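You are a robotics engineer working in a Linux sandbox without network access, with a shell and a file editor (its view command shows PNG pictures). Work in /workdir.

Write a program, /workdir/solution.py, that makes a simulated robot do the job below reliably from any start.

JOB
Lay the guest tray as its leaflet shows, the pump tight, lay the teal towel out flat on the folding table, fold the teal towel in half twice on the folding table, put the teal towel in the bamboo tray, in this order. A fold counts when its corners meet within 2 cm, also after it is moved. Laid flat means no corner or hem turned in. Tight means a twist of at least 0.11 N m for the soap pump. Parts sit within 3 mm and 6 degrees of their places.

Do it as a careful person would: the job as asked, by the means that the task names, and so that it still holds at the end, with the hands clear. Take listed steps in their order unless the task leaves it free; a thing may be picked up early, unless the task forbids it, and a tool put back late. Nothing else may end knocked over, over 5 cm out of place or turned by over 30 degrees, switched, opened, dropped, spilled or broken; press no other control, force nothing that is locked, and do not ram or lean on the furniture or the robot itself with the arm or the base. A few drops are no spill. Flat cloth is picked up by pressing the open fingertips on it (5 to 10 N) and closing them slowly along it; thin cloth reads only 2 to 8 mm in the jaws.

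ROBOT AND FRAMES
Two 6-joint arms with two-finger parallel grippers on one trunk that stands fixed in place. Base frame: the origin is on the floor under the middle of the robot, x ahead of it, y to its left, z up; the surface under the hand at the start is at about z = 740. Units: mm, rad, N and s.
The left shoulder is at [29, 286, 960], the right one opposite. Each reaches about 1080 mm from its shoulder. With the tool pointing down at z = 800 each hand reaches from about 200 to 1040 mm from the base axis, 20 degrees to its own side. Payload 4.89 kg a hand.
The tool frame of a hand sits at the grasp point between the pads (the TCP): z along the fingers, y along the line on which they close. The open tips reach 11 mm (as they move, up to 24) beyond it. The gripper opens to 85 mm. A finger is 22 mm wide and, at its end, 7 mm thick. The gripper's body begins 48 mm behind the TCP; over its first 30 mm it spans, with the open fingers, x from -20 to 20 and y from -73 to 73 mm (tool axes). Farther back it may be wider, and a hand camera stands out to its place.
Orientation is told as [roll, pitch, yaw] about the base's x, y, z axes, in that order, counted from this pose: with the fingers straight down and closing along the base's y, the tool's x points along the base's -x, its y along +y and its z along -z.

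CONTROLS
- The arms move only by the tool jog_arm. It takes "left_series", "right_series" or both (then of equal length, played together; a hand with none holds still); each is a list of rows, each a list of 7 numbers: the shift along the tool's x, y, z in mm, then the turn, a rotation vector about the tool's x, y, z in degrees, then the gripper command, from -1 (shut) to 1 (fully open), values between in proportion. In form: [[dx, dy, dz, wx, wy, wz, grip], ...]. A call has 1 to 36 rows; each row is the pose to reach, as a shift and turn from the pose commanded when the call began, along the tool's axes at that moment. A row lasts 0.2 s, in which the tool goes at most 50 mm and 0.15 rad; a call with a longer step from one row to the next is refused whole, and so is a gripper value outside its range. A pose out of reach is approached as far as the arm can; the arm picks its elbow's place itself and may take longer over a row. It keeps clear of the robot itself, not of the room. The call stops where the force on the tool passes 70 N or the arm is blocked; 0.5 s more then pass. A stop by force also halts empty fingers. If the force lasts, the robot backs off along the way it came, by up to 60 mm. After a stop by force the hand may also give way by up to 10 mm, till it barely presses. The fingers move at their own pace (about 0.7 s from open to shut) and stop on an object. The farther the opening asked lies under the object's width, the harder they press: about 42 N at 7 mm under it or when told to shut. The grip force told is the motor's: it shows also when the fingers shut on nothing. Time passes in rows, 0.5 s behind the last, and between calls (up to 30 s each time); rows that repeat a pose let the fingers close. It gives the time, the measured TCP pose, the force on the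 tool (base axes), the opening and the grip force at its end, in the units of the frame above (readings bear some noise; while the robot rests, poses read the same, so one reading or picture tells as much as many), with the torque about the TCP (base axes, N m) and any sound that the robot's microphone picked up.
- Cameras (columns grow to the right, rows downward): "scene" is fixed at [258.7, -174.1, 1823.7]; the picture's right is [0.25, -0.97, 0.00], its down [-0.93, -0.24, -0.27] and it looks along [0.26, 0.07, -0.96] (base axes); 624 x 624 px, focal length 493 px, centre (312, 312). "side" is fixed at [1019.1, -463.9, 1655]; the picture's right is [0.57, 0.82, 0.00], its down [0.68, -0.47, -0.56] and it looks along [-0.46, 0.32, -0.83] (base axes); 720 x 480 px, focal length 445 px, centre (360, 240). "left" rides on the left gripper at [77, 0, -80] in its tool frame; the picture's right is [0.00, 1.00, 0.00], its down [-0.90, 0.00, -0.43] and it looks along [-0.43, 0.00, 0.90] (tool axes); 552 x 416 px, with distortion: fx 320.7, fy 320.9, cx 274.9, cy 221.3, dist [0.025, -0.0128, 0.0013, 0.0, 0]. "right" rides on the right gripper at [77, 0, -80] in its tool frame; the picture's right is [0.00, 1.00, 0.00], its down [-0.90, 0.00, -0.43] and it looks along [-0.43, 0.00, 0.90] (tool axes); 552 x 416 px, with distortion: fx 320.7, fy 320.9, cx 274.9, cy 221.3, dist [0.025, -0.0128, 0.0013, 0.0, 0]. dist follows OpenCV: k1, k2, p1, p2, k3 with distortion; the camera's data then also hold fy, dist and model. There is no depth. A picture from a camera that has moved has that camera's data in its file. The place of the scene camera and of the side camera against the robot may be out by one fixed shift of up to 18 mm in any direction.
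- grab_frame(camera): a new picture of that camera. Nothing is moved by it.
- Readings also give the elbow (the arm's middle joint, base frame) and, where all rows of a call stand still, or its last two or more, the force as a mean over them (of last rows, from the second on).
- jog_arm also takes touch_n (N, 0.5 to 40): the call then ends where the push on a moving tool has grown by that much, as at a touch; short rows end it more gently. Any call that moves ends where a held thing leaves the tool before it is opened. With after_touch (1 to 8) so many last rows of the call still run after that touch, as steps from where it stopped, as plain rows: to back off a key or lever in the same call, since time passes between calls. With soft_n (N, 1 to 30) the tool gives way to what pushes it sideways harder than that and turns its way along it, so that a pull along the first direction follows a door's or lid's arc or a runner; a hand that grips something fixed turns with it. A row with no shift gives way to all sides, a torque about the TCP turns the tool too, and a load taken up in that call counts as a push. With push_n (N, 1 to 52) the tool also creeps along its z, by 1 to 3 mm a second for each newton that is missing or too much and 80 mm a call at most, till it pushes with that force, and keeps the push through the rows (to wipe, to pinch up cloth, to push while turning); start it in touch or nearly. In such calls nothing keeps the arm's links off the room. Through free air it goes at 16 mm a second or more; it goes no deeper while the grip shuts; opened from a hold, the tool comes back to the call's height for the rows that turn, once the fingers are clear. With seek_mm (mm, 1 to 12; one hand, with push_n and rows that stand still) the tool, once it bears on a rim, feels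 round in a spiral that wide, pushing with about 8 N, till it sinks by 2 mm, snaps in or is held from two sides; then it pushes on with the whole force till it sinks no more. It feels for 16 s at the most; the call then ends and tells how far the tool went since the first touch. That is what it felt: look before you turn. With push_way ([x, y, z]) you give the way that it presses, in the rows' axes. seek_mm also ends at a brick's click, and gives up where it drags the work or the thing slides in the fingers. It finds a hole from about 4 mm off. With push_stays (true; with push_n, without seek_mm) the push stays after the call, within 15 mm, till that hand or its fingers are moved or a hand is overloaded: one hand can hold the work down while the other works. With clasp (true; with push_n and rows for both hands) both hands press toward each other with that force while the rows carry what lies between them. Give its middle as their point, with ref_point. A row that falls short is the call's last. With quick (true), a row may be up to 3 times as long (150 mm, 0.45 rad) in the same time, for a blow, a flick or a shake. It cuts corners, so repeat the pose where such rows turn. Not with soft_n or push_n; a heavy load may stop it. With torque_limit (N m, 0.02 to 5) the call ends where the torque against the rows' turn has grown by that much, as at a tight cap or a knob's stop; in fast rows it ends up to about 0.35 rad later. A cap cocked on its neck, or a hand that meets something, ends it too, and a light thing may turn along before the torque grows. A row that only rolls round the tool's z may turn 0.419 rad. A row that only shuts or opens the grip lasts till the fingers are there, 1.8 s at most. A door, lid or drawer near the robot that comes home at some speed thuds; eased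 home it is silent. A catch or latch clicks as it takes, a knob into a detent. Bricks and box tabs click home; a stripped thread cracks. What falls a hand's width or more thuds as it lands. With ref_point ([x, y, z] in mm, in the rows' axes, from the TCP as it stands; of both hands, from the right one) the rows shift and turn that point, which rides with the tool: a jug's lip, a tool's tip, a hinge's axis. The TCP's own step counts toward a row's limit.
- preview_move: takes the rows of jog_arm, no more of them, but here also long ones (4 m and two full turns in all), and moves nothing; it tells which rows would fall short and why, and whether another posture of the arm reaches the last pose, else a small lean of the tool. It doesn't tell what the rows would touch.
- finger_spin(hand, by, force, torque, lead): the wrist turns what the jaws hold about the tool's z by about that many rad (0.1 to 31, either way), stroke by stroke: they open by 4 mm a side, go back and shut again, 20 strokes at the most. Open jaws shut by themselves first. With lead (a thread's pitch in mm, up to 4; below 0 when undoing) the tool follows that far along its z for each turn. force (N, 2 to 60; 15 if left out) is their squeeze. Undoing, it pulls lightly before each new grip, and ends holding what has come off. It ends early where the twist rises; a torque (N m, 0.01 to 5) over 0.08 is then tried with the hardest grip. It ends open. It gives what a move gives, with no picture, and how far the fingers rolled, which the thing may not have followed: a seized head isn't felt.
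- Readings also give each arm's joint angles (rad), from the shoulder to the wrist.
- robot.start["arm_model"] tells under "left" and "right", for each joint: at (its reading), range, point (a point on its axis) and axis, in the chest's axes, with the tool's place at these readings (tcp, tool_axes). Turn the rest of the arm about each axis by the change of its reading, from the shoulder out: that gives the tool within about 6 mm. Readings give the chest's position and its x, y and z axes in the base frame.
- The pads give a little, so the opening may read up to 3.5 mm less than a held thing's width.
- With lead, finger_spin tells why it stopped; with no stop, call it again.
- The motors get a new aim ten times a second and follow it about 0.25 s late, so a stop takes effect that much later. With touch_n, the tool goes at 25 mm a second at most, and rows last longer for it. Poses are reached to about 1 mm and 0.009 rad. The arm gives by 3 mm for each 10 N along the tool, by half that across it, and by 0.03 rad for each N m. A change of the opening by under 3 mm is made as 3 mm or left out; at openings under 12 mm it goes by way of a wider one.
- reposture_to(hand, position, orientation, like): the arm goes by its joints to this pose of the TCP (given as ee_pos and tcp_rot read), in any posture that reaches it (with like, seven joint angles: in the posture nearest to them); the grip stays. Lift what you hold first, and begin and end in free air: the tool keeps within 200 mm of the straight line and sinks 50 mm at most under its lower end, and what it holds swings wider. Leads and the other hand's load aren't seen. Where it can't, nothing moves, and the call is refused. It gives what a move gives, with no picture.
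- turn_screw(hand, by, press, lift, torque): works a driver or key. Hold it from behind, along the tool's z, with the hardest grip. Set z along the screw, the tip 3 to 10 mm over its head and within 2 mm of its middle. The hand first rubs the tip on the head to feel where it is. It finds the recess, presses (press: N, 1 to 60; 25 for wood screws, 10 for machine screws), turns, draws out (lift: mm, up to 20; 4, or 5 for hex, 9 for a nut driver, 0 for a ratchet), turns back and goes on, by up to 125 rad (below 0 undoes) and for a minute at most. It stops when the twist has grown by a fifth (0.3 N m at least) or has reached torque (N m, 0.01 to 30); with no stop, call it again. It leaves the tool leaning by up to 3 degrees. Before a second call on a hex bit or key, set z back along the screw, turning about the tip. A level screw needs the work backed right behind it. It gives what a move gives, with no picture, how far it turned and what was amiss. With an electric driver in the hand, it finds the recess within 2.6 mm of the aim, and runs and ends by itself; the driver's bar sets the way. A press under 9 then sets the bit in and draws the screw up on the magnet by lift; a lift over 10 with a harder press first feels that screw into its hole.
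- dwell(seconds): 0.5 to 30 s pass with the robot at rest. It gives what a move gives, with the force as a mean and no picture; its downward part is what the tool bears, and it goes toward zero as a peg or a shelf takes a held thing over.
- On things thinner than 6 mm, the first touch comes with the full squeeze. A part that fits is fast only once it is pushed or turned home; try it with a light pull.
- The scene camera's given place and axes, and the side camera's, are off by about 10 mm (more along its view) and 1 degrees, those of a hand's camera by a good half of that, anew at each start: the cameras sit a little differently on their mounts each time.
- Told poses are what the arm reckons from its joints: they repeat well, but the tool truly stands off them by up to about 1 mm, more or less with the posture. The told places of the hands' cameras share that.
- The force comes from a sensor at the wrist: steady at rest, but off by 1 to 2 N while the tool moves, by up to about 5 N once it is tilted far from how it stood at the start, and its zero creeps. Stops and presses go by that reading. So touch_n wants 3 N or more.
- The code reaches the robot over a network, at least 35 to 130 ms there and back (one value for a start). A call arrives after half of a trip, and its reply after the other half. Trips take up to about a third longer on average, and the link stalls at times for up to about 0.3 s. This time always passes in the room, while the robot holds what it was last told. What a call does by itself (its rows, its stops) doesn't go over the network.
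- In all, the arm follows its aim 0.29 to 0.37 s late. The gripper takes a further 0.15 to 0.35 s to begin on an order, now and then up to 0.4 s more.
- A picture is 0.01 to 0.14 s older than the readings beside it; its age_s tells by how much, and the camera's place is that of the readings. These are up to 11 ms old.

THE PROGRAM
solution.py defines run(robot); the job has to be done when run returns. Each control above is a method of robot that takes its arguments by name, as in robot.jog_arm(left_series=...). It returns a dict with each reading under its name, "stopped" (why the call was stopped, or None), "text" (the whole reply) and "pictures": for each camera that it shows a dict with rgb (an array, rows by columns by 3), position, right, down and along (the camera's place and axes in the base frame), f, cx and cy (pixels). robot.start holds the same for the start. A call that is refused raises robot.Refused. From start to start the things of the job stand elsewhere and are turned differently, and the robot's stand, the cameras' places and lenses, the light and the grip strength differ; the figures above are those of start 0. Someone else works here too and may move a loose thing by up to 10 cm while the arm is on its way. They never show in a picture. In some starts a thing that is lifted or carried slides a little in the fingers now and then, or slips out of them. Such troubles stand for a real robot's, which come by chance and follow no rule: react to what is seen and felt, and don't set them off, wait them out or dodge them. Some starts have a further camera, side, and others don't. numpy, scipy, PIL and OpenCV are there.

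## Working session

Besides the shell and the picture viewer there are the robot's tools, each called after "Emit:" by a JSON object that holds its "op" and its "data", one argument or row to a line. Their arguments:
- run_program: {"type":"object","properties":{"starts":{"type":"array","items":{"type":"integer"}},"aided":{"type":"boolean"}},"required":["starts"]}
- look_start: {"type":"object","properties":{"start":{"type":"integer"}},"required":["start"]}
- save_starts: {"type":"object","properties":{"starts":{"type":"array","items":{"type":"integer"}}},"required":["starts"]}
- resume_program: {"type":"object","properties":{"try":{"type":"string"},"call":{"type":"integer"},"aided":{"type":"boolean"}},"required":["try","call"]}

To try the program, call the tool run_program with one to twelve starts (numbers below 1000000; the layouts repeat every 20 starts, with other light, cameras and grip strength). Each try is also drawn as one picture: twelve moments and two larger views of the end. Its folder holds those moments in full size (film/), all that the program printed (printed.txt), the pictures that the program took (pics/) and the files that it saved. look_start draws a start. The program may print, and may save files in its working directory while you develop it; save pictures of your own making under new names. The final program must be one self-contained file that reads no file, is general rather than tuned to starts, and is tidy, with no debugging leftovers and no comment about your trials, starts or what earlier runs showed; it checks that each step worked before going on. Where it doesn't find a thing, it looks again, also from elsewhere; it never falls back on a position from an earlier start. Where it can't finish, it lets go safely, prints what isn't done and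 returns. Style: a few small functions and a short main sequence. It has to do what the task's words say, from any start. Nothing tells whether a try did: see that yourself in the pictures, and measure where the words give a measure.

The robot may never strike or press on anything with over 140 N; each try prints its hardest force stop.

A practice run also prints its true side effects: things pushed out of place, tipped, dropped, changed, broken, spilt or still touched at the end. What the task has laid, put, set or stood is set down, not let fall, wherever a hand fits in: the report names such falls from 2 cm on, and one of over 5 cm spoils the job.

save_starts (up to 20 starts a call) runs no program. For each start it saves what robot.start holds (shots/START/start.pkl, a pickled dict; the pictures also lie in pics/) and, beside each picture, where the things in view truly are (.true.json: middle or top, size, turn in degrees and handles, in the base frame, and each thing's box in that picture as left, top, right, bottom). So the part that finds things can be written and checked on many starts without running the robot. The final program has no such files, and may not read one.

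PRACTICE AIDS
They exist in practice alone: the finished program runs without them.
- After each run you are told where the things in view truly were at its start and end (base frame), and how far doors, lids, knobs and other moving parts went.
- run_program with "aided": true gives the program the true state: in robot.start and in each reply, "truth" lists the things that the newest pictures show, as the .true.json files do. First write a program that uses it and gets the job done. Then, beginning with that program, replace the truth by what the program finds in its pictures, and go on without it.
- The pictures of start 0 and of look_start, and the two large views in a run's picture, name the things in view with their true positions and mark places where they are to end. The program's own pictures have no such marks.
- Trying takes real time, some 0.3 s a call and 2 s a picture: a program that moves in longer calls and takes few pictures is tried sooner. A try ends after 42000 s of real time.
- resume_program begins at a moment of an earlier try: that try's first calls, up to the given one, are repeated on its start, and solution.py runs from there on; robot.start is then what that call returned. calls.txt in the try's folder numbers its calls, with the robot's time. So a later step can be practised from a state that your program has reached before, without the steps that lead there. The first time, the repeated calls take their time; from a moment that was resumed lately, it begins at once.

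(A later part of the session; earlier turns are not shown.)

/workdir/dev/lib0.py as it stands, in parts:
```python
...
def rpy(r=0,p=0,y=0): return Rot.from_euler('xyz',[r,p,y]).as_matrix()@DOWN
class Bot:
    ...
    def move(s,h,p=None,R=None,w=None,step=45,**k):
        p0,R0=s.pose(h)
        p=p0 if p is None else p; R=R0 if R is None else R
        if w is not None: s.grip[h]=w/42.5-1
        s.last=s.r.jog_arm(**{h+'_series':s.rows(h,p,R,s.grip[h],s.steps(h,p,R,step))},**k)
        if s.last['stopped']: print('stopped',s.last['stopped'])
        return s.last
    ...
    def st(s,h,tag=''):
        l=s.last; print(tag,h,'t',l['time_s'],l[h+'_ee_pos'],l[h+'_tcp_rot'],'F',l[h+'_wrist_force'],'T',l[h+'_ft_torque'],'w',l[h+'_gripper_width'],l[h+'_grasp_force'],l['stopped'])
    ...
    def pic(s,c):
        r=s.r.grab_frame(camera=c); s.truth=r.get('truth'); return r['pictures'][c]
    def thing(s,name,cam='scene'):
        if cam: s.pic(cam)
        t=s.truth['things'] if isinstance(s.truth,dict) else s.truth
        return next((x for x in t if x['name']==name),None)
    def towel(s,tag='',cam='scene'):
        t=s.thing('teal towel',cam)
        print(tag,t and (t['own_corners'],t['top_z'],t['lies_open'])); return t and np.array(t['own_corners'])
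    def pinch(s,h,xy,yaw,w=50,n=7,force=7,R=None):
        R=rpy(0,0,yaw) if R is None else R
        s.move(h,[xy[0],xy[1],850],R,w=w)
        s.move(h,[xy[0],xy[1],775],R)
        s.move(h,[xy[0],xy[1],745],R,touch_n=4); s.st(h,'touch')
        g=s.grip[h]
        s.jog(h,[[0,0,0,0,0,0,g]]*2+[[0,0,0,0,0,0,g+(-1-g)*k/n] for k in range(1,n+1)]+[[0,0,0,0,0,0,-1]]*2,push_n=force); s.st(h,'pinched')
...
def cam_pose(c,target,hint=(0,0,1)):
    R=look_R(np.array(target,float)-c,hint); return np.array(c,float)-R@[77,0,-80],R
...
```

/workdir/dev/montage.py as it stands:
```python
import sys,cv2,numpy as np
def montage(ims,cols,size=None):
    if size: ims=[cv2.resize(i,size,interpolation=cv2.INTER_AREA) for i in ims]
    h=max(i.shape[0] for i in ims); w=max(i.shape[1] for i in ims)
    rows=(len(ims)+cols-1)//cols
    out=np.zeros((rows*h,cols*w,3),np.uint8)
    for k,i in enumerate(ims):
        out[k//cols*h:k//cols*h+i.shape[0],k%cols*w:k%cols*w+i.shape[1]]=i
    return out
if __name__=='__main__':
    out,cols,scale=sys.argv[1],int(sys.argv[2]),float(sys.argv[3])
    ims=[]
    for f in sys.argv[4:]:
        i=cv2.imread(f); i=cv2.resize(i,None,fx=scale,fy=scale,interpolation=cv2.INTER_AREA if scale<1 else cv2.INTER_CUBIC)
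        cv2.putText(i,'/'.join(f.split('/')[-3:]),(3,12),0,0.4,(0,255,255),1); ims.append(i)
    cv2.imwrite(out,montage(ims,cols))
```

View /workdir/view/a.png

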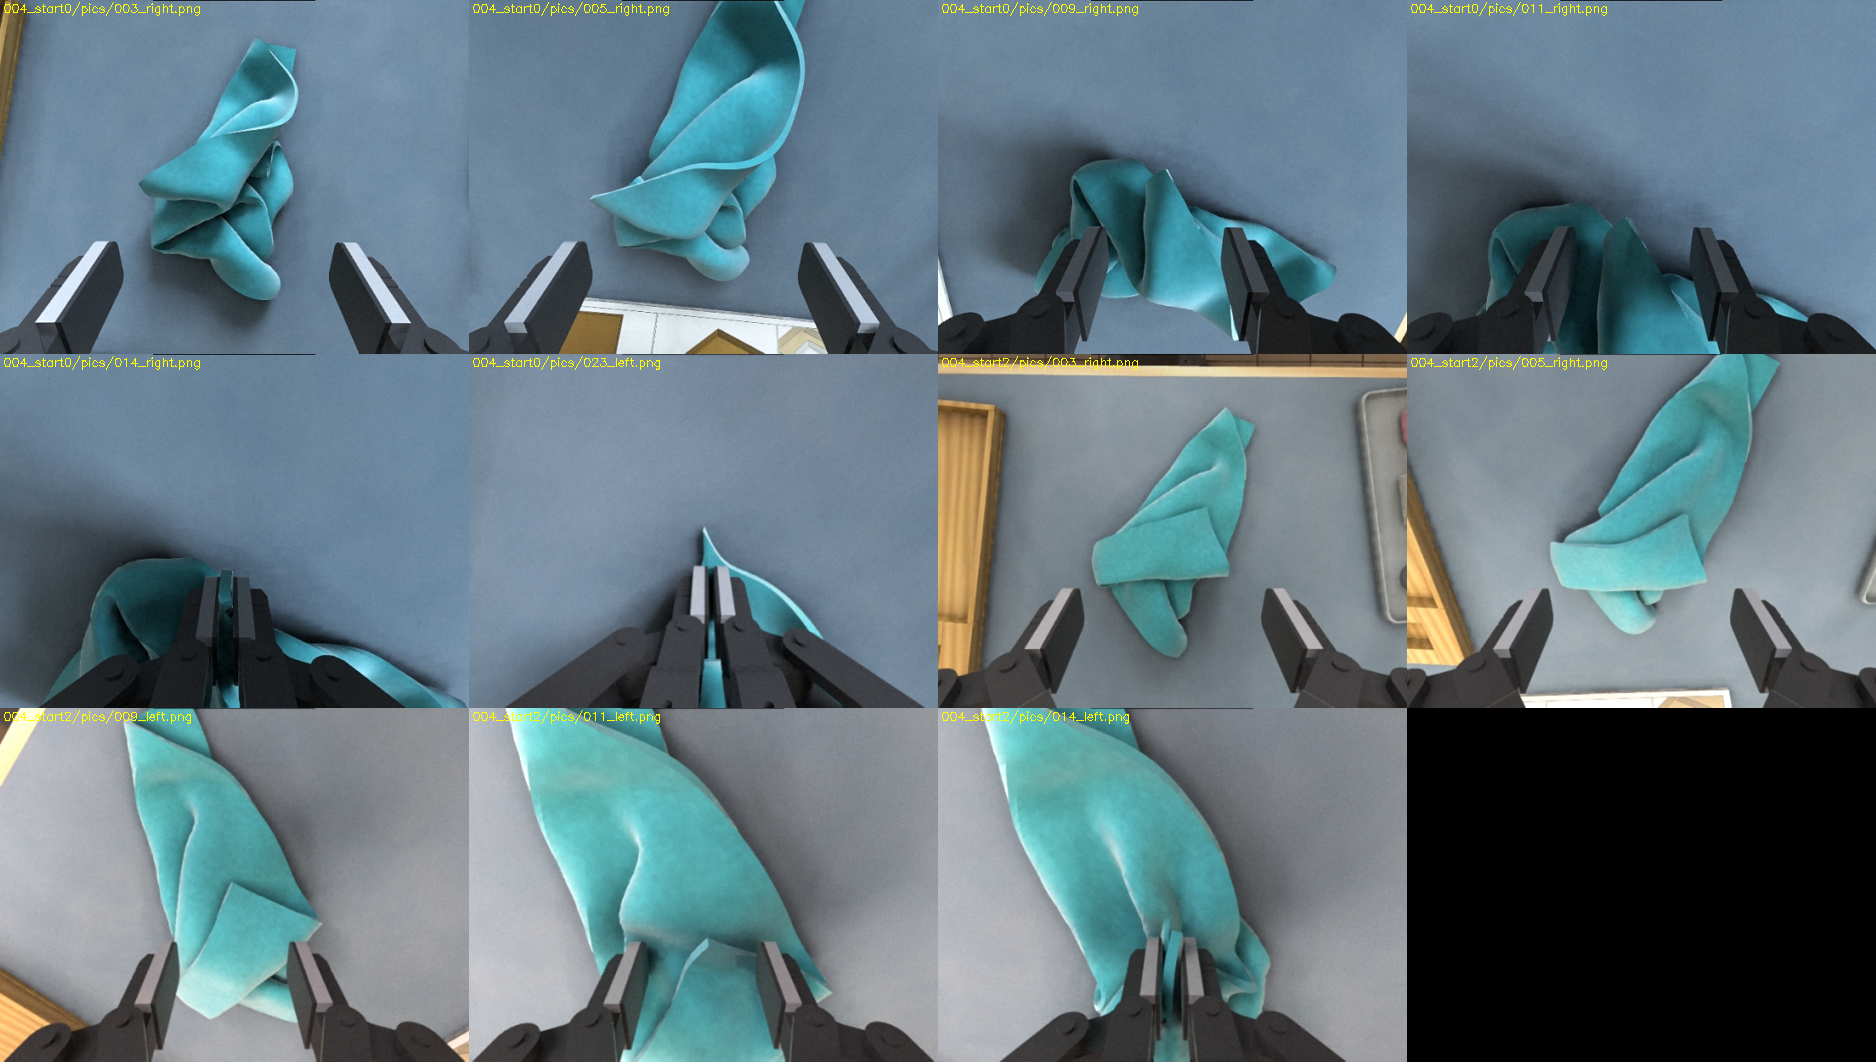

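```bash
cd /workdir; cat dev/lib0.py > solution.py; cat >> solution.py <<'E'
def run(robot):
    b=Bot(robot); t=time.time()
    c=b.towel('start'); m=np.array(b.thing('teal towel',None)['centre'])
    b.move('left',*cam_pose([520,400,1230],[520,-30,1080],(0,0,1)))
    d=m[:2]-c[3][:2]; d/=np.linalg.norm(d); yaw=np.arctan2(d[1],d[0])
    kind=int(robot.start['left_ee_pos'][0])%2
    print('kind',kind)
    if kind: yaw+=np.pi/2
    p=c[3][:2]+d*(15 if kind else 18)
    b.pinch('right',p,yaw,w=40,n=2); b.pic('right')
    b.move('right',[p[0],p[1],800],step=20)
    b.move('right',[520,-30,1000],step=30); b.st('right')
    b.move('right',[520,-30,1260],rpy(0,0,-1.57),step=30); b.st('right')
    for a in np.radians([-90,-60,-30,0,30,60]):
        b.move('right',R=rpy(0,0,a)); b.towel('a',cam='left')
    print(time.time()-t)
E
```

```text
(no output)
```

Emit:
{"op": "run_program", "data": {
  "starts": [0,2,3,17,6,19],
  "aided": true
}}

```text
start 0: the program ran to its end; ended at 31 s after 22 calls; force stops 0; side effects: guest cloth is still touched; picture: runs/005_start0/film.png
truly, at the start (base frame, mm): bamboo tray middle [556.0, -456.0, 750.0], turned -100.0 degrees; square soap bottle middle [571.0, 256.0, 788.0], turned -95.0 degrees; soap dish middle [483.0, 228.0, 757.0], turned -95.0 degrees; guest soap middle [406.0, 235.0, 755.0], turned -95.0 degrees; soap pump middle [556.0, 187.0, 801.0], turned -95.0 degrees; teal towel middle [594.0, -110.0, 764.0], its own corners [[611.0, -95.0, 743.0], [705.0, -64.0, 754.0], [593.0, -188.0, 782.0], [456.0, -43.0, 743.0]], 24% lying open; folding table top [740.0, -330.0, 740.0], turned -90.0 degrees; bamboo tray top [511.0, -448.0, 745.0], turned -100.0 degrees; soap things tray middle [488.0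, 228.0, 773.0], turned -95.0 degrees; guest tray leaflet middle [886.0, -125.0, 873.0], turned -100.0 degrees
truly, at the end (base frame, mm): bamboo tray middle [556.0, -456.0, 750.0], turned -100.0 degrees; square soap bottle middle [571.0, 256.0, 788.0], turned -95.0 degrees; soap dish middle [483.0, 228.0, 757.0], turned -95.0 degrees; guest soap middle [406.0, 235.0, 755.0], turned -95.0 degrees; soap pump middle [556.0, 187.0, 801.0], turned -95.0 degrees; teal towel middle [526.0, -12.0, 1055.0], its own corners [[540.0, 41.0, 932.0], [496.0, 1.0, 866.0], [579.0, -77.0, 1056.0], [540.0, -82.0, 1196.0]], 13% lying open; folding table top [740.0, -330.0, 740.0], turned -90.0 degrees; bamboo tray top [511.0, -448.0, 745.0], turned -100.0 degrees; soap things tray middle [488.0, 228.0, 773.0], turned -95.0 degrees
start ([[611.0, -95.0, 743.0], [705.0, -64.0, 754.0], [593.0, -188.0, 782.0], [456.0, -43.0, 743.0]], 813.0, 0.24)
kind 0
stopped stopped in row 1 (right hand): the force on the tool changed by as much as was asked; the commanded pose now lies on the row's line, as far along as the tool got
touch right t 8.8 [473.1, -50.9, 768.5] [-0.002, -0.004, -0.454] F [-0.2, 0.0, 3.4] T [-0.06, 0.02, 0.02] w 40.0 0.5 stopped in row 1 (right hand): the force on the tool changed by as much as was asked; the commanded pose now lies on the row's line, as far along as the tool got
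pinched right t 16.2 [473.0, -51.3, 768.9] [-0.005, 0.002, -0.454] F [-0.3, -1.3, 6.6] T [0.01, 0.05, 0.0] w 2.3 11.4 None
 right t 19.5 [519.7, -30.2, 1000.2] [-0.005, 0.004, -0.454] F [0.1, -0.7, 0.3] T [0.09, 0.05, 0.01] w 2.3 10.7 None
 right t 22.0 [519.3, -30.7, 1259.8] [0.0, 0.002, -1.569] F [-0.2, -0.8, -0.6] T [0.13, -0.02, 0.02] w 2.3 10.6 None
a ([[567.0, -60.0, 935.0], [473.0, -17.0, 869.0], [550.0, -115.0, 1049.0], [559.0, -26.0, 1171.0]], 1244.0, 0.13)
a ([[549.0, -2.0, 935.0], [477.0, -80.0, 870.0], [592.0, -51.0, 1047.0], [550.0, 1.0, 1176.0]], 1244.0, 0.13)
a ([[499.0, -10.0, 935.0], [563.0, -110.0, 872.0], [545.0, 32.0, 1049.0], [490.0, -13.0, 1173.0]], 1244.0, 0.14)
a ([[596.0, -7.0, 936.0], [539.0, 8.0, 867.0], [503.0, -95.0, 1054.0], [486.0, -76.0, 1200.0]], 1245.0, 0.12)
a ([[572.0, 15.0, 932.0], [508.0, 4.0, 867.0], [552.0, -106.0, 1058.0], [527.0, -92.0, 1203.0]], 1244.0, 0.12)
a ([[541.0, 41.0, 932.0], [497.0, 1.0, 866.0], [578.0, -77.0, 1055.0], [542.0, -82.0, 1197.0]], 1244.0, 0.13)
109.76441192626953

start 2: the program ran to its end; ended at 32 s after 22 calls; force stops 0; side effects: none; picture: runs/005_start2/film.png
truly, at the start (base frame, mm): bamboo tray middle [547.0, -249.0, 750.0], turned -95.0 degrees; square soap bottle middle [566.0, 396.0, 788.0], turned -83.0 degrees; soap dish middle [485.0, 351.0, 757.0], turned -83.0 degrees; guest soap middle [409.0, 342.0, 755.0], turned -83.0 degrees; soap pump middle [565.0, 325.0, 801.0], turned -83.0 degrees; teal towel middle [536.0, 60.0, 761.0], its own corners [[554.0, 64.0, 743.0], [656.0, 67.0, 754.0], [503.0, 94.0, 779.0], [408.0, 151.0, 743.0]], 24% lying open; folding table top [740.0, -230.0, 740.0], turned -90.0 degrees; bamboo tray top [501.0, -245.0,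 745.0], turned -95.0 degrees; soap things tray middle [490.0, 351.0, 773.0], turned -83.0 degrees
truly, at the end (base frame, mm): bamboo tray middle [547.0, -249.0, 750.0], turned -95.0 degrees; square soap bottle middle [566.0, 396.0, 788.0], turned -83.0 degrees; soap dish middle [485.0, 351.0, 757.0], turned -83.0 degrees; guest soap middle [409.0, 342.0, 755.0], turned -83.0 degrees; soap pump middle [565.0, 325.0, 801.0], turned -83.0 degrees; teal towel middle [536.0, 61.0, 761.0], its own corners [[554.0, 64.0, 743.0], [656.0, 66.0, 754.0], [502.0, 95.0, 779.0], [424.0, 167.0, 743.0]], 24% lying open; folding table top [740.0, -230.0, 740.0], turned -90.0 degrees; bamboo tray top [501.0, -245.0, 745.0], turned -95.0 degrees; soap things tray middle [490.0, 351.0, 773.0], turned -83.0 degrees
start ([[554.0, 64.0, 743.0], [656.0, 67.0, 754.0], [503.0, 94.0, 779.0], [408.0, 151.0, 743.0]], 796.0, 0.24)
kind 0
stopped stopped in row 1 (right hand): the force on the tool changed by as much as was asked; the commanded pose now lies on the row's line, as far along as the tool got
touch right t 9.2 [423.3, 140.8, 769.1] [0.003, -0.002, -0.62] F [-0.1, -0.1, 2.3] T [-0.01, 0.05, 0.01] w 40.0 0.5 stopped in row 1 (right hand): the force on the tool changed by as much as was asked; the commanded pose now lies on the row's line, as far along as the tool got
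pinched right t 16.5 [423.8, 140.6, 769.4] [0.004, -0.002, -0.621] F [-1.5, -1.8, 6.6] T [0.01, -0.01, 0.02] w 1.2 1.7 None
 right t 20.5 [520.7, -29.9, 999.6] [0.005, 0.0, -0.62] F [-1.1, 0.0, -0.6] T [0.0, -0.16, -0.01] w 0.8 0.2 None
 right t 23.1 [521.1, -29.9, 1260.1] [-0.002, -0.001, -1.569] F [-0.4, -0.1, -0.6] T [0.01, -0.04, -0.01] w 0.8 0.1 None
a ([[554.0, 64.0, 743.0], [656.0, 66.0, 754.0], [502.0, 95.0, 779.0], [424.0, 167.0, 743.0]], 796.0, 0.24)
a ([[554.0, 64.0, 743.0], [656.0, 66.0, 754.0], [502.0, 95.0, 779.0], [424.0, 167.0, 743.0]], 796.0, 0.24)
a ([[554.0, 64.0, 743.0], [656.0, 66.0, 754.0], [502.0, 95.0, 779.0], [424.0, 167.0, 743.0]], 796.0, 0.24)
a ([[554.0, 64.0, 743.0], [656.0, 66.0, 754.0], [502.0, 95.0, 779.0], [424.0, 167.0, 743.0]], 796.0, 0.24)
a ([[554.0, 64.0, 743.0], [656.0, 66.0, 754.0], [502.0, 95.0, 779.0], [424.0, 167.0, 743.0]], 796.0, 0.24)
a ([[554.0, 64.0, 743.0], [656.0, 66.0, 754.0], [502.0, 95.0, 779.0], [424.0, 167.0, 743.0]], 796.0, 0.24)
65.16320419311523

start 3: the program ran to its end; ended at 29 s after 22 calls; force stops 0; side effects: guest cloth is still touched; picture: runs/005_start3/film.png
truly, at the start (base frame, mm): bamboo tray middle [552.0, -538.0, 750.0], turned -103.0 degrees; square soap bottle middle [579.0, 249.0, 788.0], turned -88.0 degrees; soap dish middle [495.0, 212.0, 757.0], turned -88.0 degrees; guest soap middle [418.0, 209.0, 755.0], turned -88.0 degrees; soap pump middle [561.0, 100.0, 751.0], turned -106.0 degrees; teal towel middle [532.0, -57.0, 761.0], its own corners [[549.0, -54.0, 743.0], [646.0, -55.0, 751.0], [513.0, -11.0, 774.0], [406.0, 32.0, 743.0]], 25% lying open; folding table top [740.0, -380.0, 740.0], turned -90.0 degrees; bamboo tray top [507.0, -527.0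, 745.0], turned -103.0 degrees; soap things tray middle [500.0, 212.0, 773.0], turned -88.0 degrees
truly, at the end (base frame, mm): bamboo tray middle [552.0, -538.0, 750.0], turned -103.0 degrees; square soap bottle middle [579.0, 249.0, 788.0], turned -88.0 degrees; soap dish middle [495.0, 212.0, 757.0], turned -88.0 degrees; guest soap middle [418.0, 209.0, 755.0], turned -88.0 degrees; soap pump middle [561.0, 100.0, 751.0], turned -106.0 degrees; teal towel middle [517.0, -44.0, 1056.0], its own corners [[502.0, -1.0, 957.0], [553.0, -52.0, 858.0], [448.0, -39.0, 1039.0], [519.0, -29.0, 1231.0]], 15% lying open; folding table top [740.0, -380.0, 740.0], turned -90.0 degrees; bamboo tray top [507.0, -527.0, 745.0], turned -103.0 degrees; soap things tray middle [500.0, 212.0, 773.0], turned -88.0 degrees
start ([[549.0, -54.0, 743.0], [646.0, -55.0, 751.0], [513.0, -11.0, 774.0], [406.0, 32.0, 743.0]], 798.0, 0.25)
kind 1
stopped stopped in row 1 (right hand): the force on the tool changed by as much as was asked; the commanded pose now lies on the row's line, as far along as the tool got
touch right t 9.4 [418.4, 23.8, 768.7] [-0.004, -0.002, 0.956] F [-1.3, -0.2, 2.0] T [-0.03, -0.14, -0.01] w 40.4 0.1 stopped in row 1 (right hand): the force on the tool changed by as much as was asked; the commanded pose now lies on the row's line, as far along as the tool got
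pinched right t 12.4 [420.3, 23.8, 770.0] [0.002, -0.004, 0.955] F [1.1, -0.7, 6.8] T [0.08, -0.07, 0.01] w 6.0 19.1 None
 right t 15.7 [518.8, -30.4, 1000.6] [0.005, 0.0, 0.956] F [-0.2, -0.3, -0.8] T [0.06, -0.01, -0.02] w 6.0 18.4 None
 right t 20.2 [519.6, -29.7, 1259.8] [0.002, -0.005, -1.574] F [-0.5, -0.7, -1.9] T [0.1, -0.09, 0.1] w 4.8 32.4 None
a ([[543.0, -45.0, 957.0], [479.0, -21.0, 858.0], [601.0, -3.0, 1047.0], [522.0, -32.0, 1232.0]], 1255.0, 0.15)
a ([[548.0, -36.0, 956.0], [481.0, -46.0, 857.0], [553.0, 37.0, 1042.0], [523.0, -31.0, 1231.0]], 1254.0, 0.15)
a ([[549.0, -21.0, 957.0], [494.0, -63.0, 857.0], [516.0, 42.0, 1040.0], [522.0, -30.0, 1231.0]], 1254.0, 0.15)
a ([[540.0, -4.0, 957.0], [514.0, -72.0, 858.0], [493.0, 40.0, 1039.0], [521.0, -29.0, 1232.0]], 1255.0, 0.15)
a ([[522.0, 4.0, 957.0], [538.0, -68.0, 858.0], [457.0, 9.0, 1039.0], [520.0, -28.0, 1231.0]], 1254.0, 0.15)
a ([[502.0, -1.0, 957.0], [553.0, -51.0, 858.0], [448.0, -40.0, 1040.0], [519.0, -29.0, 1231.0]], 1255.0, 0.15)
98.39780330657959

start 17: the program ran to its end; ended at 33 s after 22 calls; force stops 0; side effects: guest cloth is still touched; picture: runs/005_start17/film.png
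truly, at the start (base frame, mm): bamboo tray middle [515.0, -355.0, 750.0], turned -99.0 degrees; square soap bottle middle [528.0, 334.0, 788.0], turned -100.0 degrees; soap dish middle [438.0, 313.0, 757.0], turned -100.0 degrees; guest soap middle [362.0, 326.0, 755.0], turned -100.0 degrees; soap pump middle [381.0, 243.0, 768.0], turned 128.0 degrees; teal towel middle [506.0, -14.0, 765.0], its own corners [[528.0, -1.0, 743.0], [625.0, 20.0, 755.0], [526.0, -94.0, 785.0], [372.0, 50.0, 743.0]], 23% lying open; folding table top [690.0, -280.0, 740.0], turned -90.0 degrees; bamboo tray top [470.0, -348.0, 745.0], turned -99.0 degrees; soap things tray middle [443.0, 312.0, 773.0], turned -100.0 degrees; guest tray leaflet middle [876.0, -79.0, 873.0], turned -97.0 degrees
truly, at the end (base frame, mm): bamboo tray middle [515.0, -355.0, 750.0], turned -99.0 degrees; square soap bottle middle [528.0, 334.0, 788.0], turned -100.0 degrees; soap dish middle [438.0, 313.0, 757.0], turned -100.0 degrees; guest soap middle [362.0, 326.0, 755.0], turned -100.0 degrees; soap pump middle [381.0, 243.0, 768.0], turned 128.0 degrees; teal towel middle [533.0, -9.0, 1072.0], its own corners [[587.0, 2.0, 937.0], [527.0, 39.0, 892.0], [514.0, -86.0, 1089.0], [476.0, 7.0, 1163.0]], 12% lying open; folding table top [690.0, -280.0, 740.0], turned -90.0 degrees; bamboo tray top [470.0, -348.0, 745.0], turned -99.0 degrees; soap things tray middle [443.0, 312.0, 773.0], turned -100.0 degrees
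start ([[528.0, -1.0, 743.0], [625.0, 20.0, 755.0], [526.0, -94.0, 785.0], [372.0, 50.0, 743.0]], 817.0, 0.23)
kind 0
stopped stopped in row 1 (right hand): the force on the tool changed by as much as was asked; the commanded pose now lies on the row's line, as far along as the tool got
touch right t 9.1 [388.7, 42.7, 769.4] [0.0, 0.0, -0.451] F [1.3, 0.4, 2.5] T [-0.12, 0.11, 0.02] w 39.9 0.6 stopped in row 1 (right hand): the force on the tool changed by as much as was asked; the commanded pose now lies on the row's line, as far along as the tool got
pinched right t 16.7 [388.9, 42.2, 769.4] [0.002, 0.002, -0.442] F [0.3, -0.6, 8.2] T [-0.17, 0.13, -0.04] w 3.4 9.3 None
 right t 20.6 [520.1, -30.5, 999.6] [0.004, 0.005, -0.443] F [0.4, 0.3, -0.6] T [-0.06, 0.05, -0.01] w 3.0 7.7 None
 right t 23.2 [519.7, -28.8, 1260.4] [0.0, -0.007, -1.574] F [0.1, 0.5, -0.1] T [-0.06, 0.01, 0.01] w 2.7 7.1 None
a ([[466.0, -66.0, 942.0], [533.0, -99.0, 900.0], [528.0, 25.0, 1096.0], [578.0, -59.0, 1169.0]], 1255.0, 0.13)
a ([[483.0, -88.0, 942.0], [555.0, -86.0, 898.0], [504.0, 25.0, 1094.0], [586.0, -28.0, 1168.0]], 1255.0, 0.12)
a ([[510.0, -98.0, 941.0], [577.0, -62.0, 896.0], [484.0, 15.0, 1094.0], [577.0, 6.0, 1168.0]], 1253.0, 0.12)
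a ([[535.0, -93.0, 940.0], [590.0, -37.0, 896.0], [465.0, -2.0, 1096.0], [547.0, 33.0, 1170.0]], 1252.0, 0.12)
a ([[590.0, -46.0, 938.0], [571.0, 20.0, 894.0], [477.0, -65.0, 1091.0], [503.0, 29.0, 1165.0]], 1252.0, 0.13)
a ([[586.0, 3.0, 937.0], [528.0, 39.0, 893.0], [514.0, -86.0, 1089.0], [476.0, 7.0, 1163.0]], 1250.0, 0.13)
105.63452243804932

start 6: the program ran to its end; ended at 34 s after 22 calls; force stops 0; side effects: guest cloth is still touched; picture: runs/005_start6/film.png
truly, at the start (base frame, mm): bamboo tray middle [458.0, -281.0, 750.0], turned -67.0 degrees; square soap bottle middle [471.0, 373.0, 788.0], turned -90.0 degrees; soap dish middle [386.0, 338.0, 757.0], turned -90.0 degrees; guest soap middle [309.0, 337.0, 755.0], turned -90.0 degrees; soap pump middle [463.0, 303.0, 801.0], turned -90.0 degrees; teal towel middle [455.0, 84.0, 761.0], its own corners [[472.0, 89.0, 743.0], [575.0, 89.0, 754.0], [423.0, 119.0, 780.0], [326.0, 177.0, 743.0]], 24% lying open; folding table top [640.0, -230.0, 740.0], turned -90.0 degrees; bamboo tray top [416.0, -299.0, 745.0], turned -67.0 degrees; guest tray leaflet middle [772.0, -28.0, 873.0], turned -91.0 degrees; soap things tray middle [391.0, 338.0, 773.0], turned -90.0 degrees
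truly, at the end (base frame, mm): bamboo tray middle [458.0, -281.0, 750.0], turned -67.0 degrees; square soap bottle middle [471.0, 373.0, 788.0], turned -90.0 degrees; soap dish middle [386.0, 338.0, 757.0], turned -90.0 degrees; guest soap middle [309.0, 337.0, 755.0], turned -90.0 degrees; soap pump middle [463.0, 303.0, 801.0], turned -90.0 degrees; teal towel middle [517.0, -45.0, 1050.0], its own corners [[503.0, 26.0, 958.0], [540.0, -79.0, 850.0], [603.0, -8.0, 1030.0], [515.0, -36.0, 1233.0]], 15% lying open; folding table top [640.0, -230.0, 740.0], turned -90.0 degrees; bamboo tray top [416.0, -299.0, 745.0], turned -67.0 degrees; soap things tray middle [391.0, 338.0, 773.0], turned -90.0 degrees
start ([[472.0, 89.0, 743.0], [575.0, 89.0, 754.0], [423.0, 119.0, 780.0], [326.0, 177.0, 743.0]], 796.0, 0.24)
kind 1
stopped stopped in row 1 (right hand): the force on the tool changed by as much as was asked; the commanded pose now lies on the row's line, as far along as the tool got
touch right t 9.3 [338.5, 168.3, 767.9] [0.0, -0.005, 0.95] F [0.4, -0.4, 3.4] T [-0.05, 0.02, -0.01] w 40.3 0.3 stopped in row 1 (right hand): the force on the tool changed by as much as was asked; the commanded pose now lies on the row's line, as far along as the tool got
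pinched right t 16.5 [338.8, 168.4, 768.9] [-0.002, -0.002, 0.948] F [0.0, -1.6, 7.6] T [-0.16, -0.02, -0.03] w 5.9 16.9 None
 right t 21.4 [520.1, -30.6, 999.6] [0.0, -0.002, 0.948] F [-0.5, 0.6, -0.9] T [-0.09, -0.08, -0.02] w 4.8 30.6 None
 right t 25.6 [519.9, -30.7, 1259.7] [-0.002, -0.002, -1.573] F [0.7, -0.2, -0.9] T [0.02, 0.09, 0.05] w 3.9 30.7 None
a ([[554.0, -72.0, 957.0], [486.0, 7.0, 851.0], [450.0, -84.0, 1032.0], [523.0, -25.0, 1233.0]], 1252.0, 0.15)
a ([[580.0, -51.0, 959.0], [476.0, -18.0, 849.0], [488.0, -108.0, 1030.0], [520.0, -24.0, 1233.0]], 1251.0, 0.14)
a ([[579.0, -26.0, 959.0], [472.0, -41.0, 849.0], [529.0, -119.0, 1032.0], [516.0, -25.0, 1233.0]], 1252.0, 0.14)
a ([[566.0, 7.0, 959.0], [486.0, -65.0, 850.0], [585.0, -97.0, 1033.0], [514.0, -28.0, 1233.0]], 1252.0, 0.14)
a ([[540.0, 23.0, 958.0], [506.0, -81.0, 850.0], [605.0, -61.0, 1032.0], [513.0, -32.0, 1233.0]], 1252.0, 0.14)
a ([[502.0, 26.0, 958.0], [541.0, -78.0, 850.0], [603.0, -7.0, 1030.0], [515.0, -36.0, 1233.0]], 1252.0, 0.15)
144.71711778640747

start 19: the program ran to its end; ended at 29 s after 22 calls; force stops 0; side effects: guest cloth is still touched; picture: runs/005_start19/film.png
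truly, at the start (base frame, mm): bamboo tray middle [551.0, -213.0, 750.0], turned -85.0 degrees; square soap bottle middle [567.0, 448.0, 788.0], turned -88.0 degrees; soap dish middle [484.0, 410.0, 757.0], turned -88.0 degrees; guest soap middle [407.0, 407.0, 755.0], turned -88.0 degrees; soap pump middle [542.0, 305.0, 751.0], turned -101.0 degrees; teal towel middle [599.0, 98.0, 764.0], its own corners [[618.0, 108.0, 743.0], [713.0, 125.0, 752.0], [582.0, 28.0, 769.0], [469.0, 178.0, 743.0]], 24% lying open; folding table top [740.0, -180.0, 740.0], turned -90.0 degrees; bamboo tray top [505.0, -217.0, 745.0], turned -85.0 degrees; soap things tray middle [489.0, 410.0, 773.0], turned -88.0 degrees; guest tray leaflet middle [872.0, 30.0, 873.0], turned -88.0 degrees
truly, at the end (base frame, mm): bamboo tray middle [551.0, -213.0, 750.0], turned -85.0 degrees; square soap bottle middle [567.0, 448.0, 788.0], turned -88.0 degrees; soap dish middle [484.0, 410.0, 757.0], turned -88.0 degrees; guest soap middle [407.0, 407.0, 755.0], turned -88.0 degrees; soap pump middle [542.0, 305.0, 751.0], turned -101.0 degrees; teal towel middle [518.0, -44.0, 1058.0], its own corners [[499.0, 1.0, 957.0], [554.0, -58.0, 859.0], [587.0, 12.0, 1041.0], [518.0, -32.0, 1233.0]], 15% lying open; folding table top [740.0, -180.0, 740.0], turned -90.0 degrees; bamboo tray top [505.0, -217.0, 745.0], turned -85.0 degrees; soap things tray middle [489.0, 410.0, 773.0], turned -88.0 degrees
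start ([[618.0, 108.0, 743.0], [713.0, 125.0, 752.0], [582.0, 28.0, 769.0], [469.0, 178.0, 743.0]], 809.0, 0.24)
kind 1
stopped stopped in row 1 (right hand): the force on the tool changed by as much as was asked; the commanded pose now lies on the row's line, as far along as the tool got
touch right t 8.7 [482.6, 170.6, 768.7] [-0.004, -0.005, 1.017] F [-0.7, -0.7, 3.0] T [-0.04, -0.16, -0.01] w 40.8 0.6 stopped in row 1 (right hand): the force on the tool changed by as much as was asked; the commanded pose now lies on the row's line, as far along as the tool got
pinched right t 11.6 [483.4, 170.4, 769.9] [-0.005, -0.005, 1.014] F [0.5, -1.2, 8.1] T [-0.22, -0.16, -0.01] w 6.1 20.8 None
 right t 16.1 [520.2, -29.4, 999.3] [-0.003, -0.005, 1.023] F [-1.3, 0.6, -0.6] T [-0.1, -0.21, -0.02] w 5.1 35.0 None
 right t 20.5 [521.3, -30.0, 1260.8] [-0.009, 0.0, -1.572] F [0.0, 0.2, 0.3] T [-0.04, -0.04, 0.1] w 4.4 34.7 None
a ([[555.0, -58.0, 957.0], [502.0, -10.0, 857.0], [454.0, -54.0, 1043.0], [522.0, -32.0, 1233.0]], 1252.0, 0.14)
a ([[561.0, -36.0, 957.0], [487.0, -37.0, 857.0], [492.0, -93.0, 1042.0], [523.0, -30.0, 1233.0]], 1252.0, 0.14)
a ([[557.0, -16.0, 956.0], [493.0, -51.0, 857.0], [529.0, -103.0, 1042.0], [522.0, -28.0, 1232.0]], 1253.0, 0.14)
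a ([[543.0, 1.0, 956.0], [507.0, -66.0, 858.0], [572.0, -84.0, 1041.0], [520.0, -29.0, 1232.0]], 1253.0, 0.15)
a ([[517.0, 11.0, 957.0], [533.0, -67.0, 858.0], [596.0, -34.0, 1039.0], [518.0, -30.0, 1232.0]], 1253.0, 0.15)
a ([[498.0, 1.0, 957.0], [554.0, -58.0, 859.0], [586.0, 15.0, 1041.0], [518.0, -32.0, 1233.0]], 1254.0, 0.15)
115.50644278526306
```

```bash
cd /workdir; python3 dev/montage.py view/a.png 7 0.5 $(for s in 0 2 3 17 6 19; do ls runs/005_start$s/pics/*right.png | tail -1;  ls runs/005_start$s/pics/*left.png | tail -6; done)
```

```text
(no output)
```

View /workdir/view/a.png

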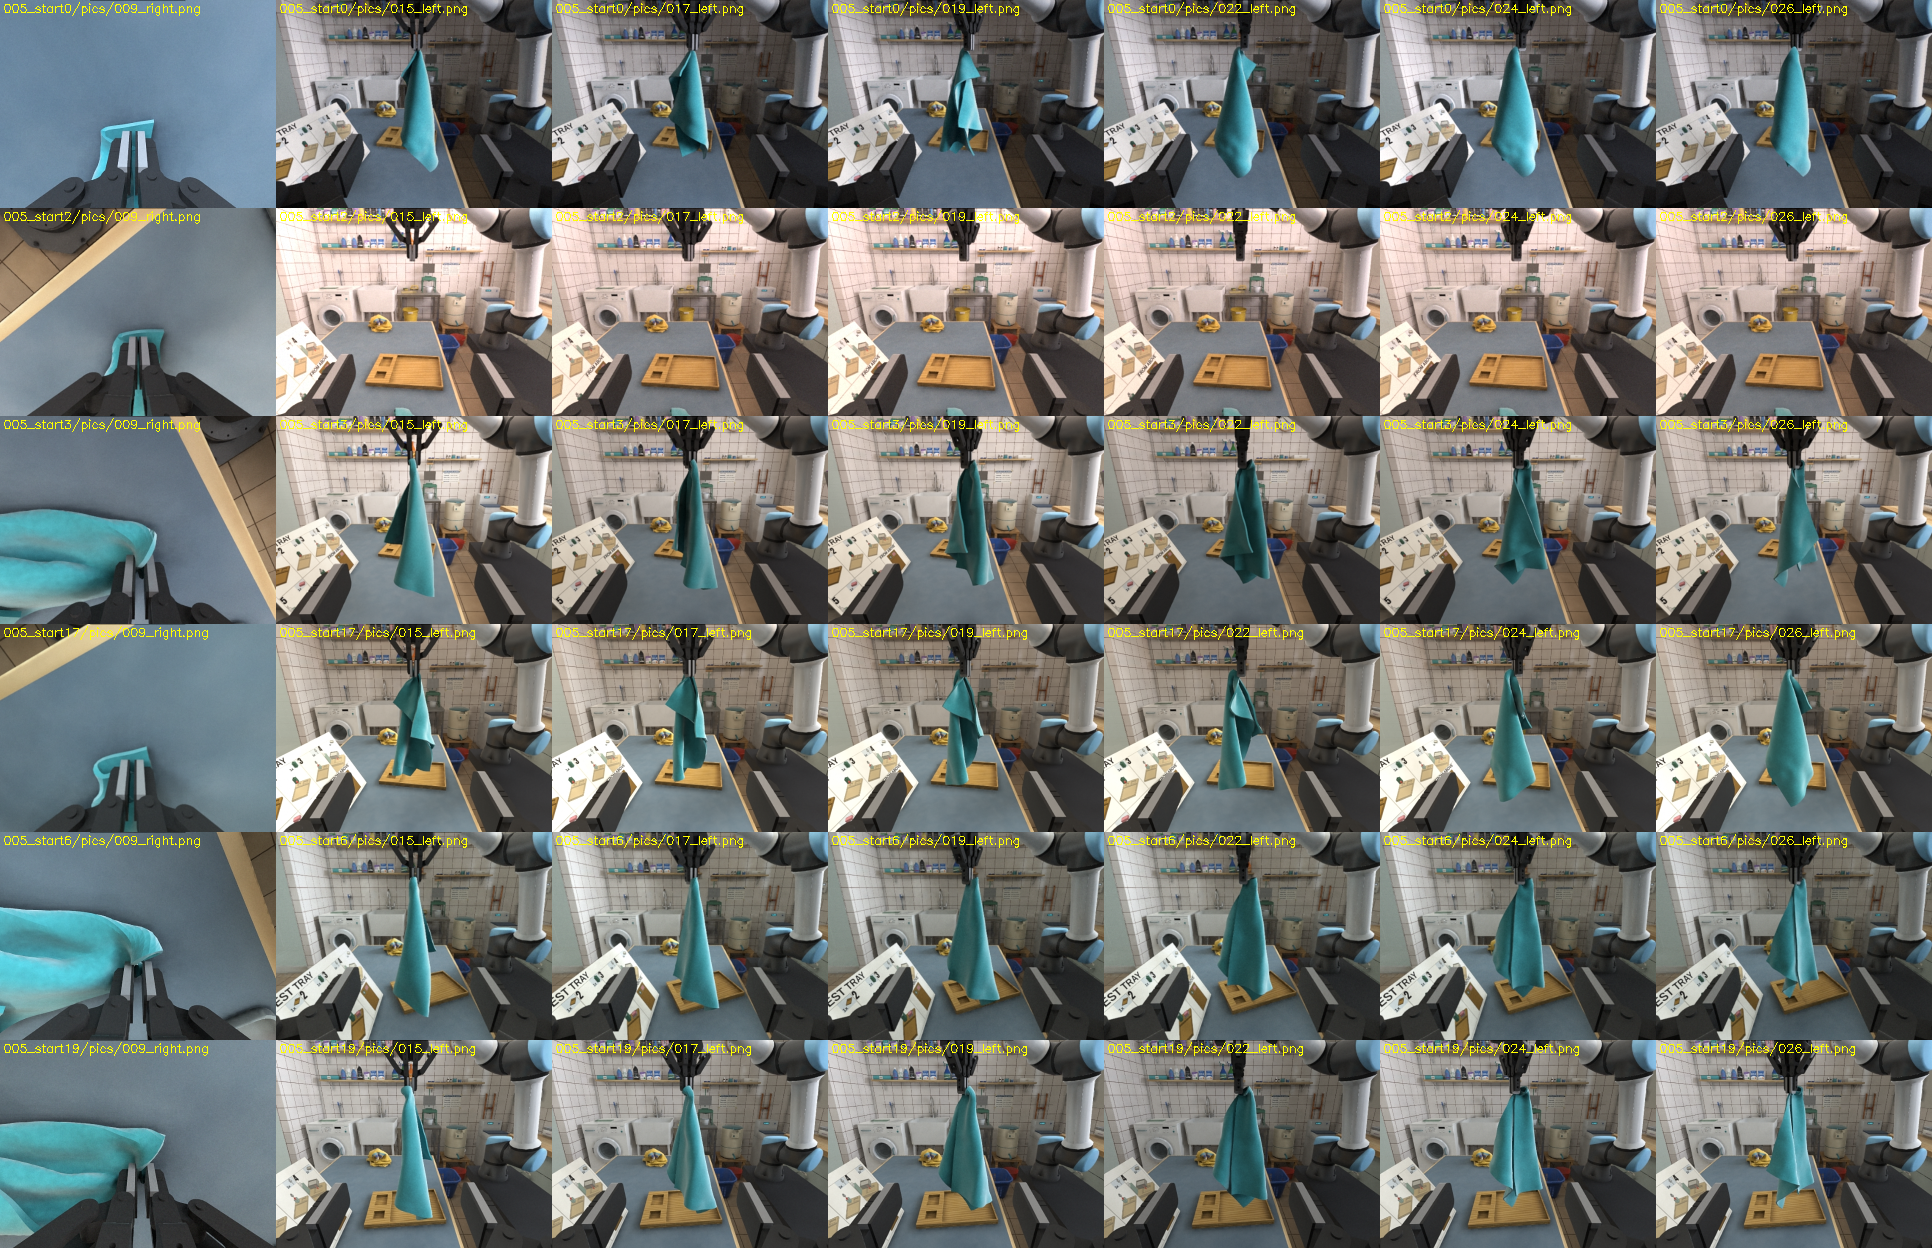

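```bash
cd /workdir; cat > dev/lib1.py <<'E'
import numpy as np, cv2, time, pickle
from scipy.spatial.transform import Rotation as Rot
DOWN = np.diag([-1.0, 1.0, -1.0]); H=('left','right')
def rpy(r=0,p=0,y=0): return Rot.from_euler('xyz',[r,p,y]).as_matrix()@DOWN
def yawR(y): return rpy(0,0,y)
def unit(v): v=np.array(v,float); return v/np.linalg.norm(v)
def log(*a):
    with open('log.txt','a') as f: print(*a,file=f)
def ri(a): return np.round(a).astype(int).tolist()
class Bot:
    def __init__(s,robot):
        s.r=robot; s.last=robot.start
        s.grip={h:(1.0 if s.last[h+'_gripper_width']>80 else -1.0 if s.last[h+'_grasp_force']>3 else s.last[h+'_gripper_width']/42.5-1) for h in H}
    def pose(s,h): return np.array(s.last[h+'_ee_pos'],float), rpy(*s.last[h+'_tcp_rot'])
    def path(s,pts,step=45,turn=0.14,**k):
        "pts: list of {hand:(p,R)}"
        hands=list(pts[0]); cur={h:s.pose(h) for h in hands}; seq=[]
        for tg in pts:
            tg={h:(cur[h][0] if tg[h][0] is None else np.array(tg[h][0],float),cur[h][1] if tg[h][1] is None else tg[h][1]) for h in hands}
            w={h:Rot.from_matrix(cur[h][1].T@tg[h][1]).as_rotvec() for h in hands}
            n=int(max(max(1,np.ceil(np.linalg.norm(tg[h][0]-cur[h][0])/step),np.ceil(np.linalg.norm(w[h])/turn)) for h in hands))
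            seq+=[{h:(cur[h][0]+(tg[h][0]-cur[h][0])*i/n,cur[h][1]@Rot.from_rotvec(w[h]*i/n).as_matrix()) for h in hands} for i in range(1,n+1)]
            cur=tg
        for i in range(0,len(seq),36):
            rows={}
            for h in hands:
                p0,R0=s.pose(h)
                rows[h+'_series']=[list(R0.T@(q[h][0]-p0))+list(Rot.from_matrix(R0.T@q[h][1]).as_rotvec(degrees=True))+[s.grip[h]] for q in seq[i:i+36]]
            s.last=s.r.jog_arm(**rows,**k)
            if s.last['stopped']:
                if 'touch_n' not in k: log('stopped',s.last['stopped'])
                break
        return s.last
    def move(s,h,p=None,R=None,w=None,**k):
        if w is not None: s.grip[h]=w/42.5-1
        return s.path([{h:(p,R)}],**k)
    def both(s,pl,Rl,pr,Rr,**k): return s.path([{'left':(pl,Rl),'right':(pr,Rr)}],**k)
    def st(s,h,tag=''):
        l=s.last; log(tag,h,'t',l['time_s'],l[h+'_ee_pos'],l[h+'_tcp_rot'],'F',l[h+'_wrist_force'],'T',l[h+'_ft_torque'],'w',l[h+'_gripper_width'],l[h+'_grasp_force'],(l['stopped'] or '')[:60])
    def jog(s,h,rows,**k):
        s.last=s.r.jog_arm(**{h+'_series':rows},**k); s.grip[h]=rows[-1][6]; return s.last
    def pic(s,c):
        r=s.r.grab_frame(camera=c); s.truth=r.get('truth'); return r['pictures'][c]
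    def thing(s,name,cam='scene'):
        if cam: s.pic(cam)
        t=s.truth['things'] if isinstance(s.truth,dict) else s.truth
        return next((x for x in t if x['name']==name),None)
    def towel(s,tag='',cam='scene'):
        t=s.thing('teal towel',cam)
        log(tag,t and (ri(t['own_corners']),t['top_z'],t['lies_open'])); return t and np.array(t['own_corners'])
    def pinch(s,h,xy,yaw,w=40,n=1,force=7,zup=850):
        R=yawR(yaw)
        s.move(h,[xy[0],xy[1],zup],R,w=w)
        s.move(h,[xy[0],xy[1],778],R)
        s.move(h,[xy[0],xy[1],745],R,touch_n=4); s.st(h,'touch')
        g=s.grip[h]
        s.jog(h,[[0,0,0,0,0,0,g]]*2+[[0,0,0,0,0,0,g+(-1-g)*k/n] for k in range(1,n+1)],push_n=force); s.st(h,'pinched')
        s.move(h,s.pose(h)[0]+[0,0,12]); s.st(h,'lifted')
        s.jog(h,[[0,0,0,0,0,0,-1]]); s.st(h,'again')
def look_R(d,roll_hint=(0,0,1)):
    d=unit(d); u=np.array(roll_hint,float); u=unit(u-d*(u@d))
    a=unit([-0.43,0,0.903]); up=np.array([a[2],0,-a[0]])
    return np.c_[d,u,np.cross(d,u)]@np.c_[a,up,np.cross(a,up)].T
def cam_pose(c,target,hint=(-1,0,0)):
    R=look_R(np.array(target,float)-c,hint); return np.array(c,float)-R@[77,0,-80],R
def jaw_yaw(d,near=0):
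    "yaw that closes along d"
    y=np.arctan2(d[1],d[0])-np.pi/2
    return (y-near+np.pi/2)%np.pi-np.pi/2+near
E
cat dev/lib1.py > solution.py; cat >> solution.py <<'E'
def run(robot):
    b=Bot(robot); t=time.time()
    c=b.towel('start'); m=np.array(b.thing('teal towel',None)['centre'])
    edge=b.thing('folding table',None)['top'][0]-390
    ym=(b.thing('soap dish',None)['centre'][1]-75+b.thing('bamboo tray',None)['centre'][1]+130)/2
    famA=c[2][1]<m[1]
    k=2 if famA else 1
    d=unit(m[:2]-c[k][:2]); b.pinch('right',c[k][:2]+d*(20 if famA else 5),jaw_yaw(d,-0.3),w=50)
    c=b.towel('one',cam='scene')
    d=unit(m[:2]-c[3][:2]); b.pinch('left',c[3][:2]+d*15,jaw_yaw(d,0.3))
    x=edge+330
    pl,pr=b.pose('left')[0],b.pose('right')[0]
    b.both(pl+[0,0,100],None,pr+[0,0,100],None,step=25)
    b.both([x,ym+90,1130],None,[x,ym-90,1130],None,step=25); b.towel('up'); b.st('left');b.st('right')
    b.both([x,ym+220,1130],None,[x,ym-220,1130],None,touch_n=4); b.towel('taut'); b.st('left');b.st('right'); b.pic('side')
    w=(b.pose('left')[0][1]-b.pose('right')[0][1])/2-5; log('w',w)
    L=300 if famA else 220
    P=lambda x,z:{'left':([x,ym+w,z],None),'right':([x,ym-w,z],None)}
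    b.path([P(x+40,760+L+20),P(x,760+L-30),P(x-100,760+L*.6),P(x-200,760+L*.25),P(x-280,785),P(x-285,775)],step=20); b.towel('laid'); b.st('left');b.st('right'); b.pic('side')
    b.grip={h:40/42.5-1 for h in H}; b.both(None,None,None,None)
    pl,pr=b.pose('left')[0],b.pose('right')[0]
    b.both(pl+[0,0,100],None,pr+[0,0,100],None,step=25)
    b.grip={h:1 for h in H}
    b.both([450,ym+330,1050],yawR(0),*cam_pose([edge+190,ym,1200],[edge+190,ym,740])); b.towel('end','right')
E
```

```text
(no output)
```

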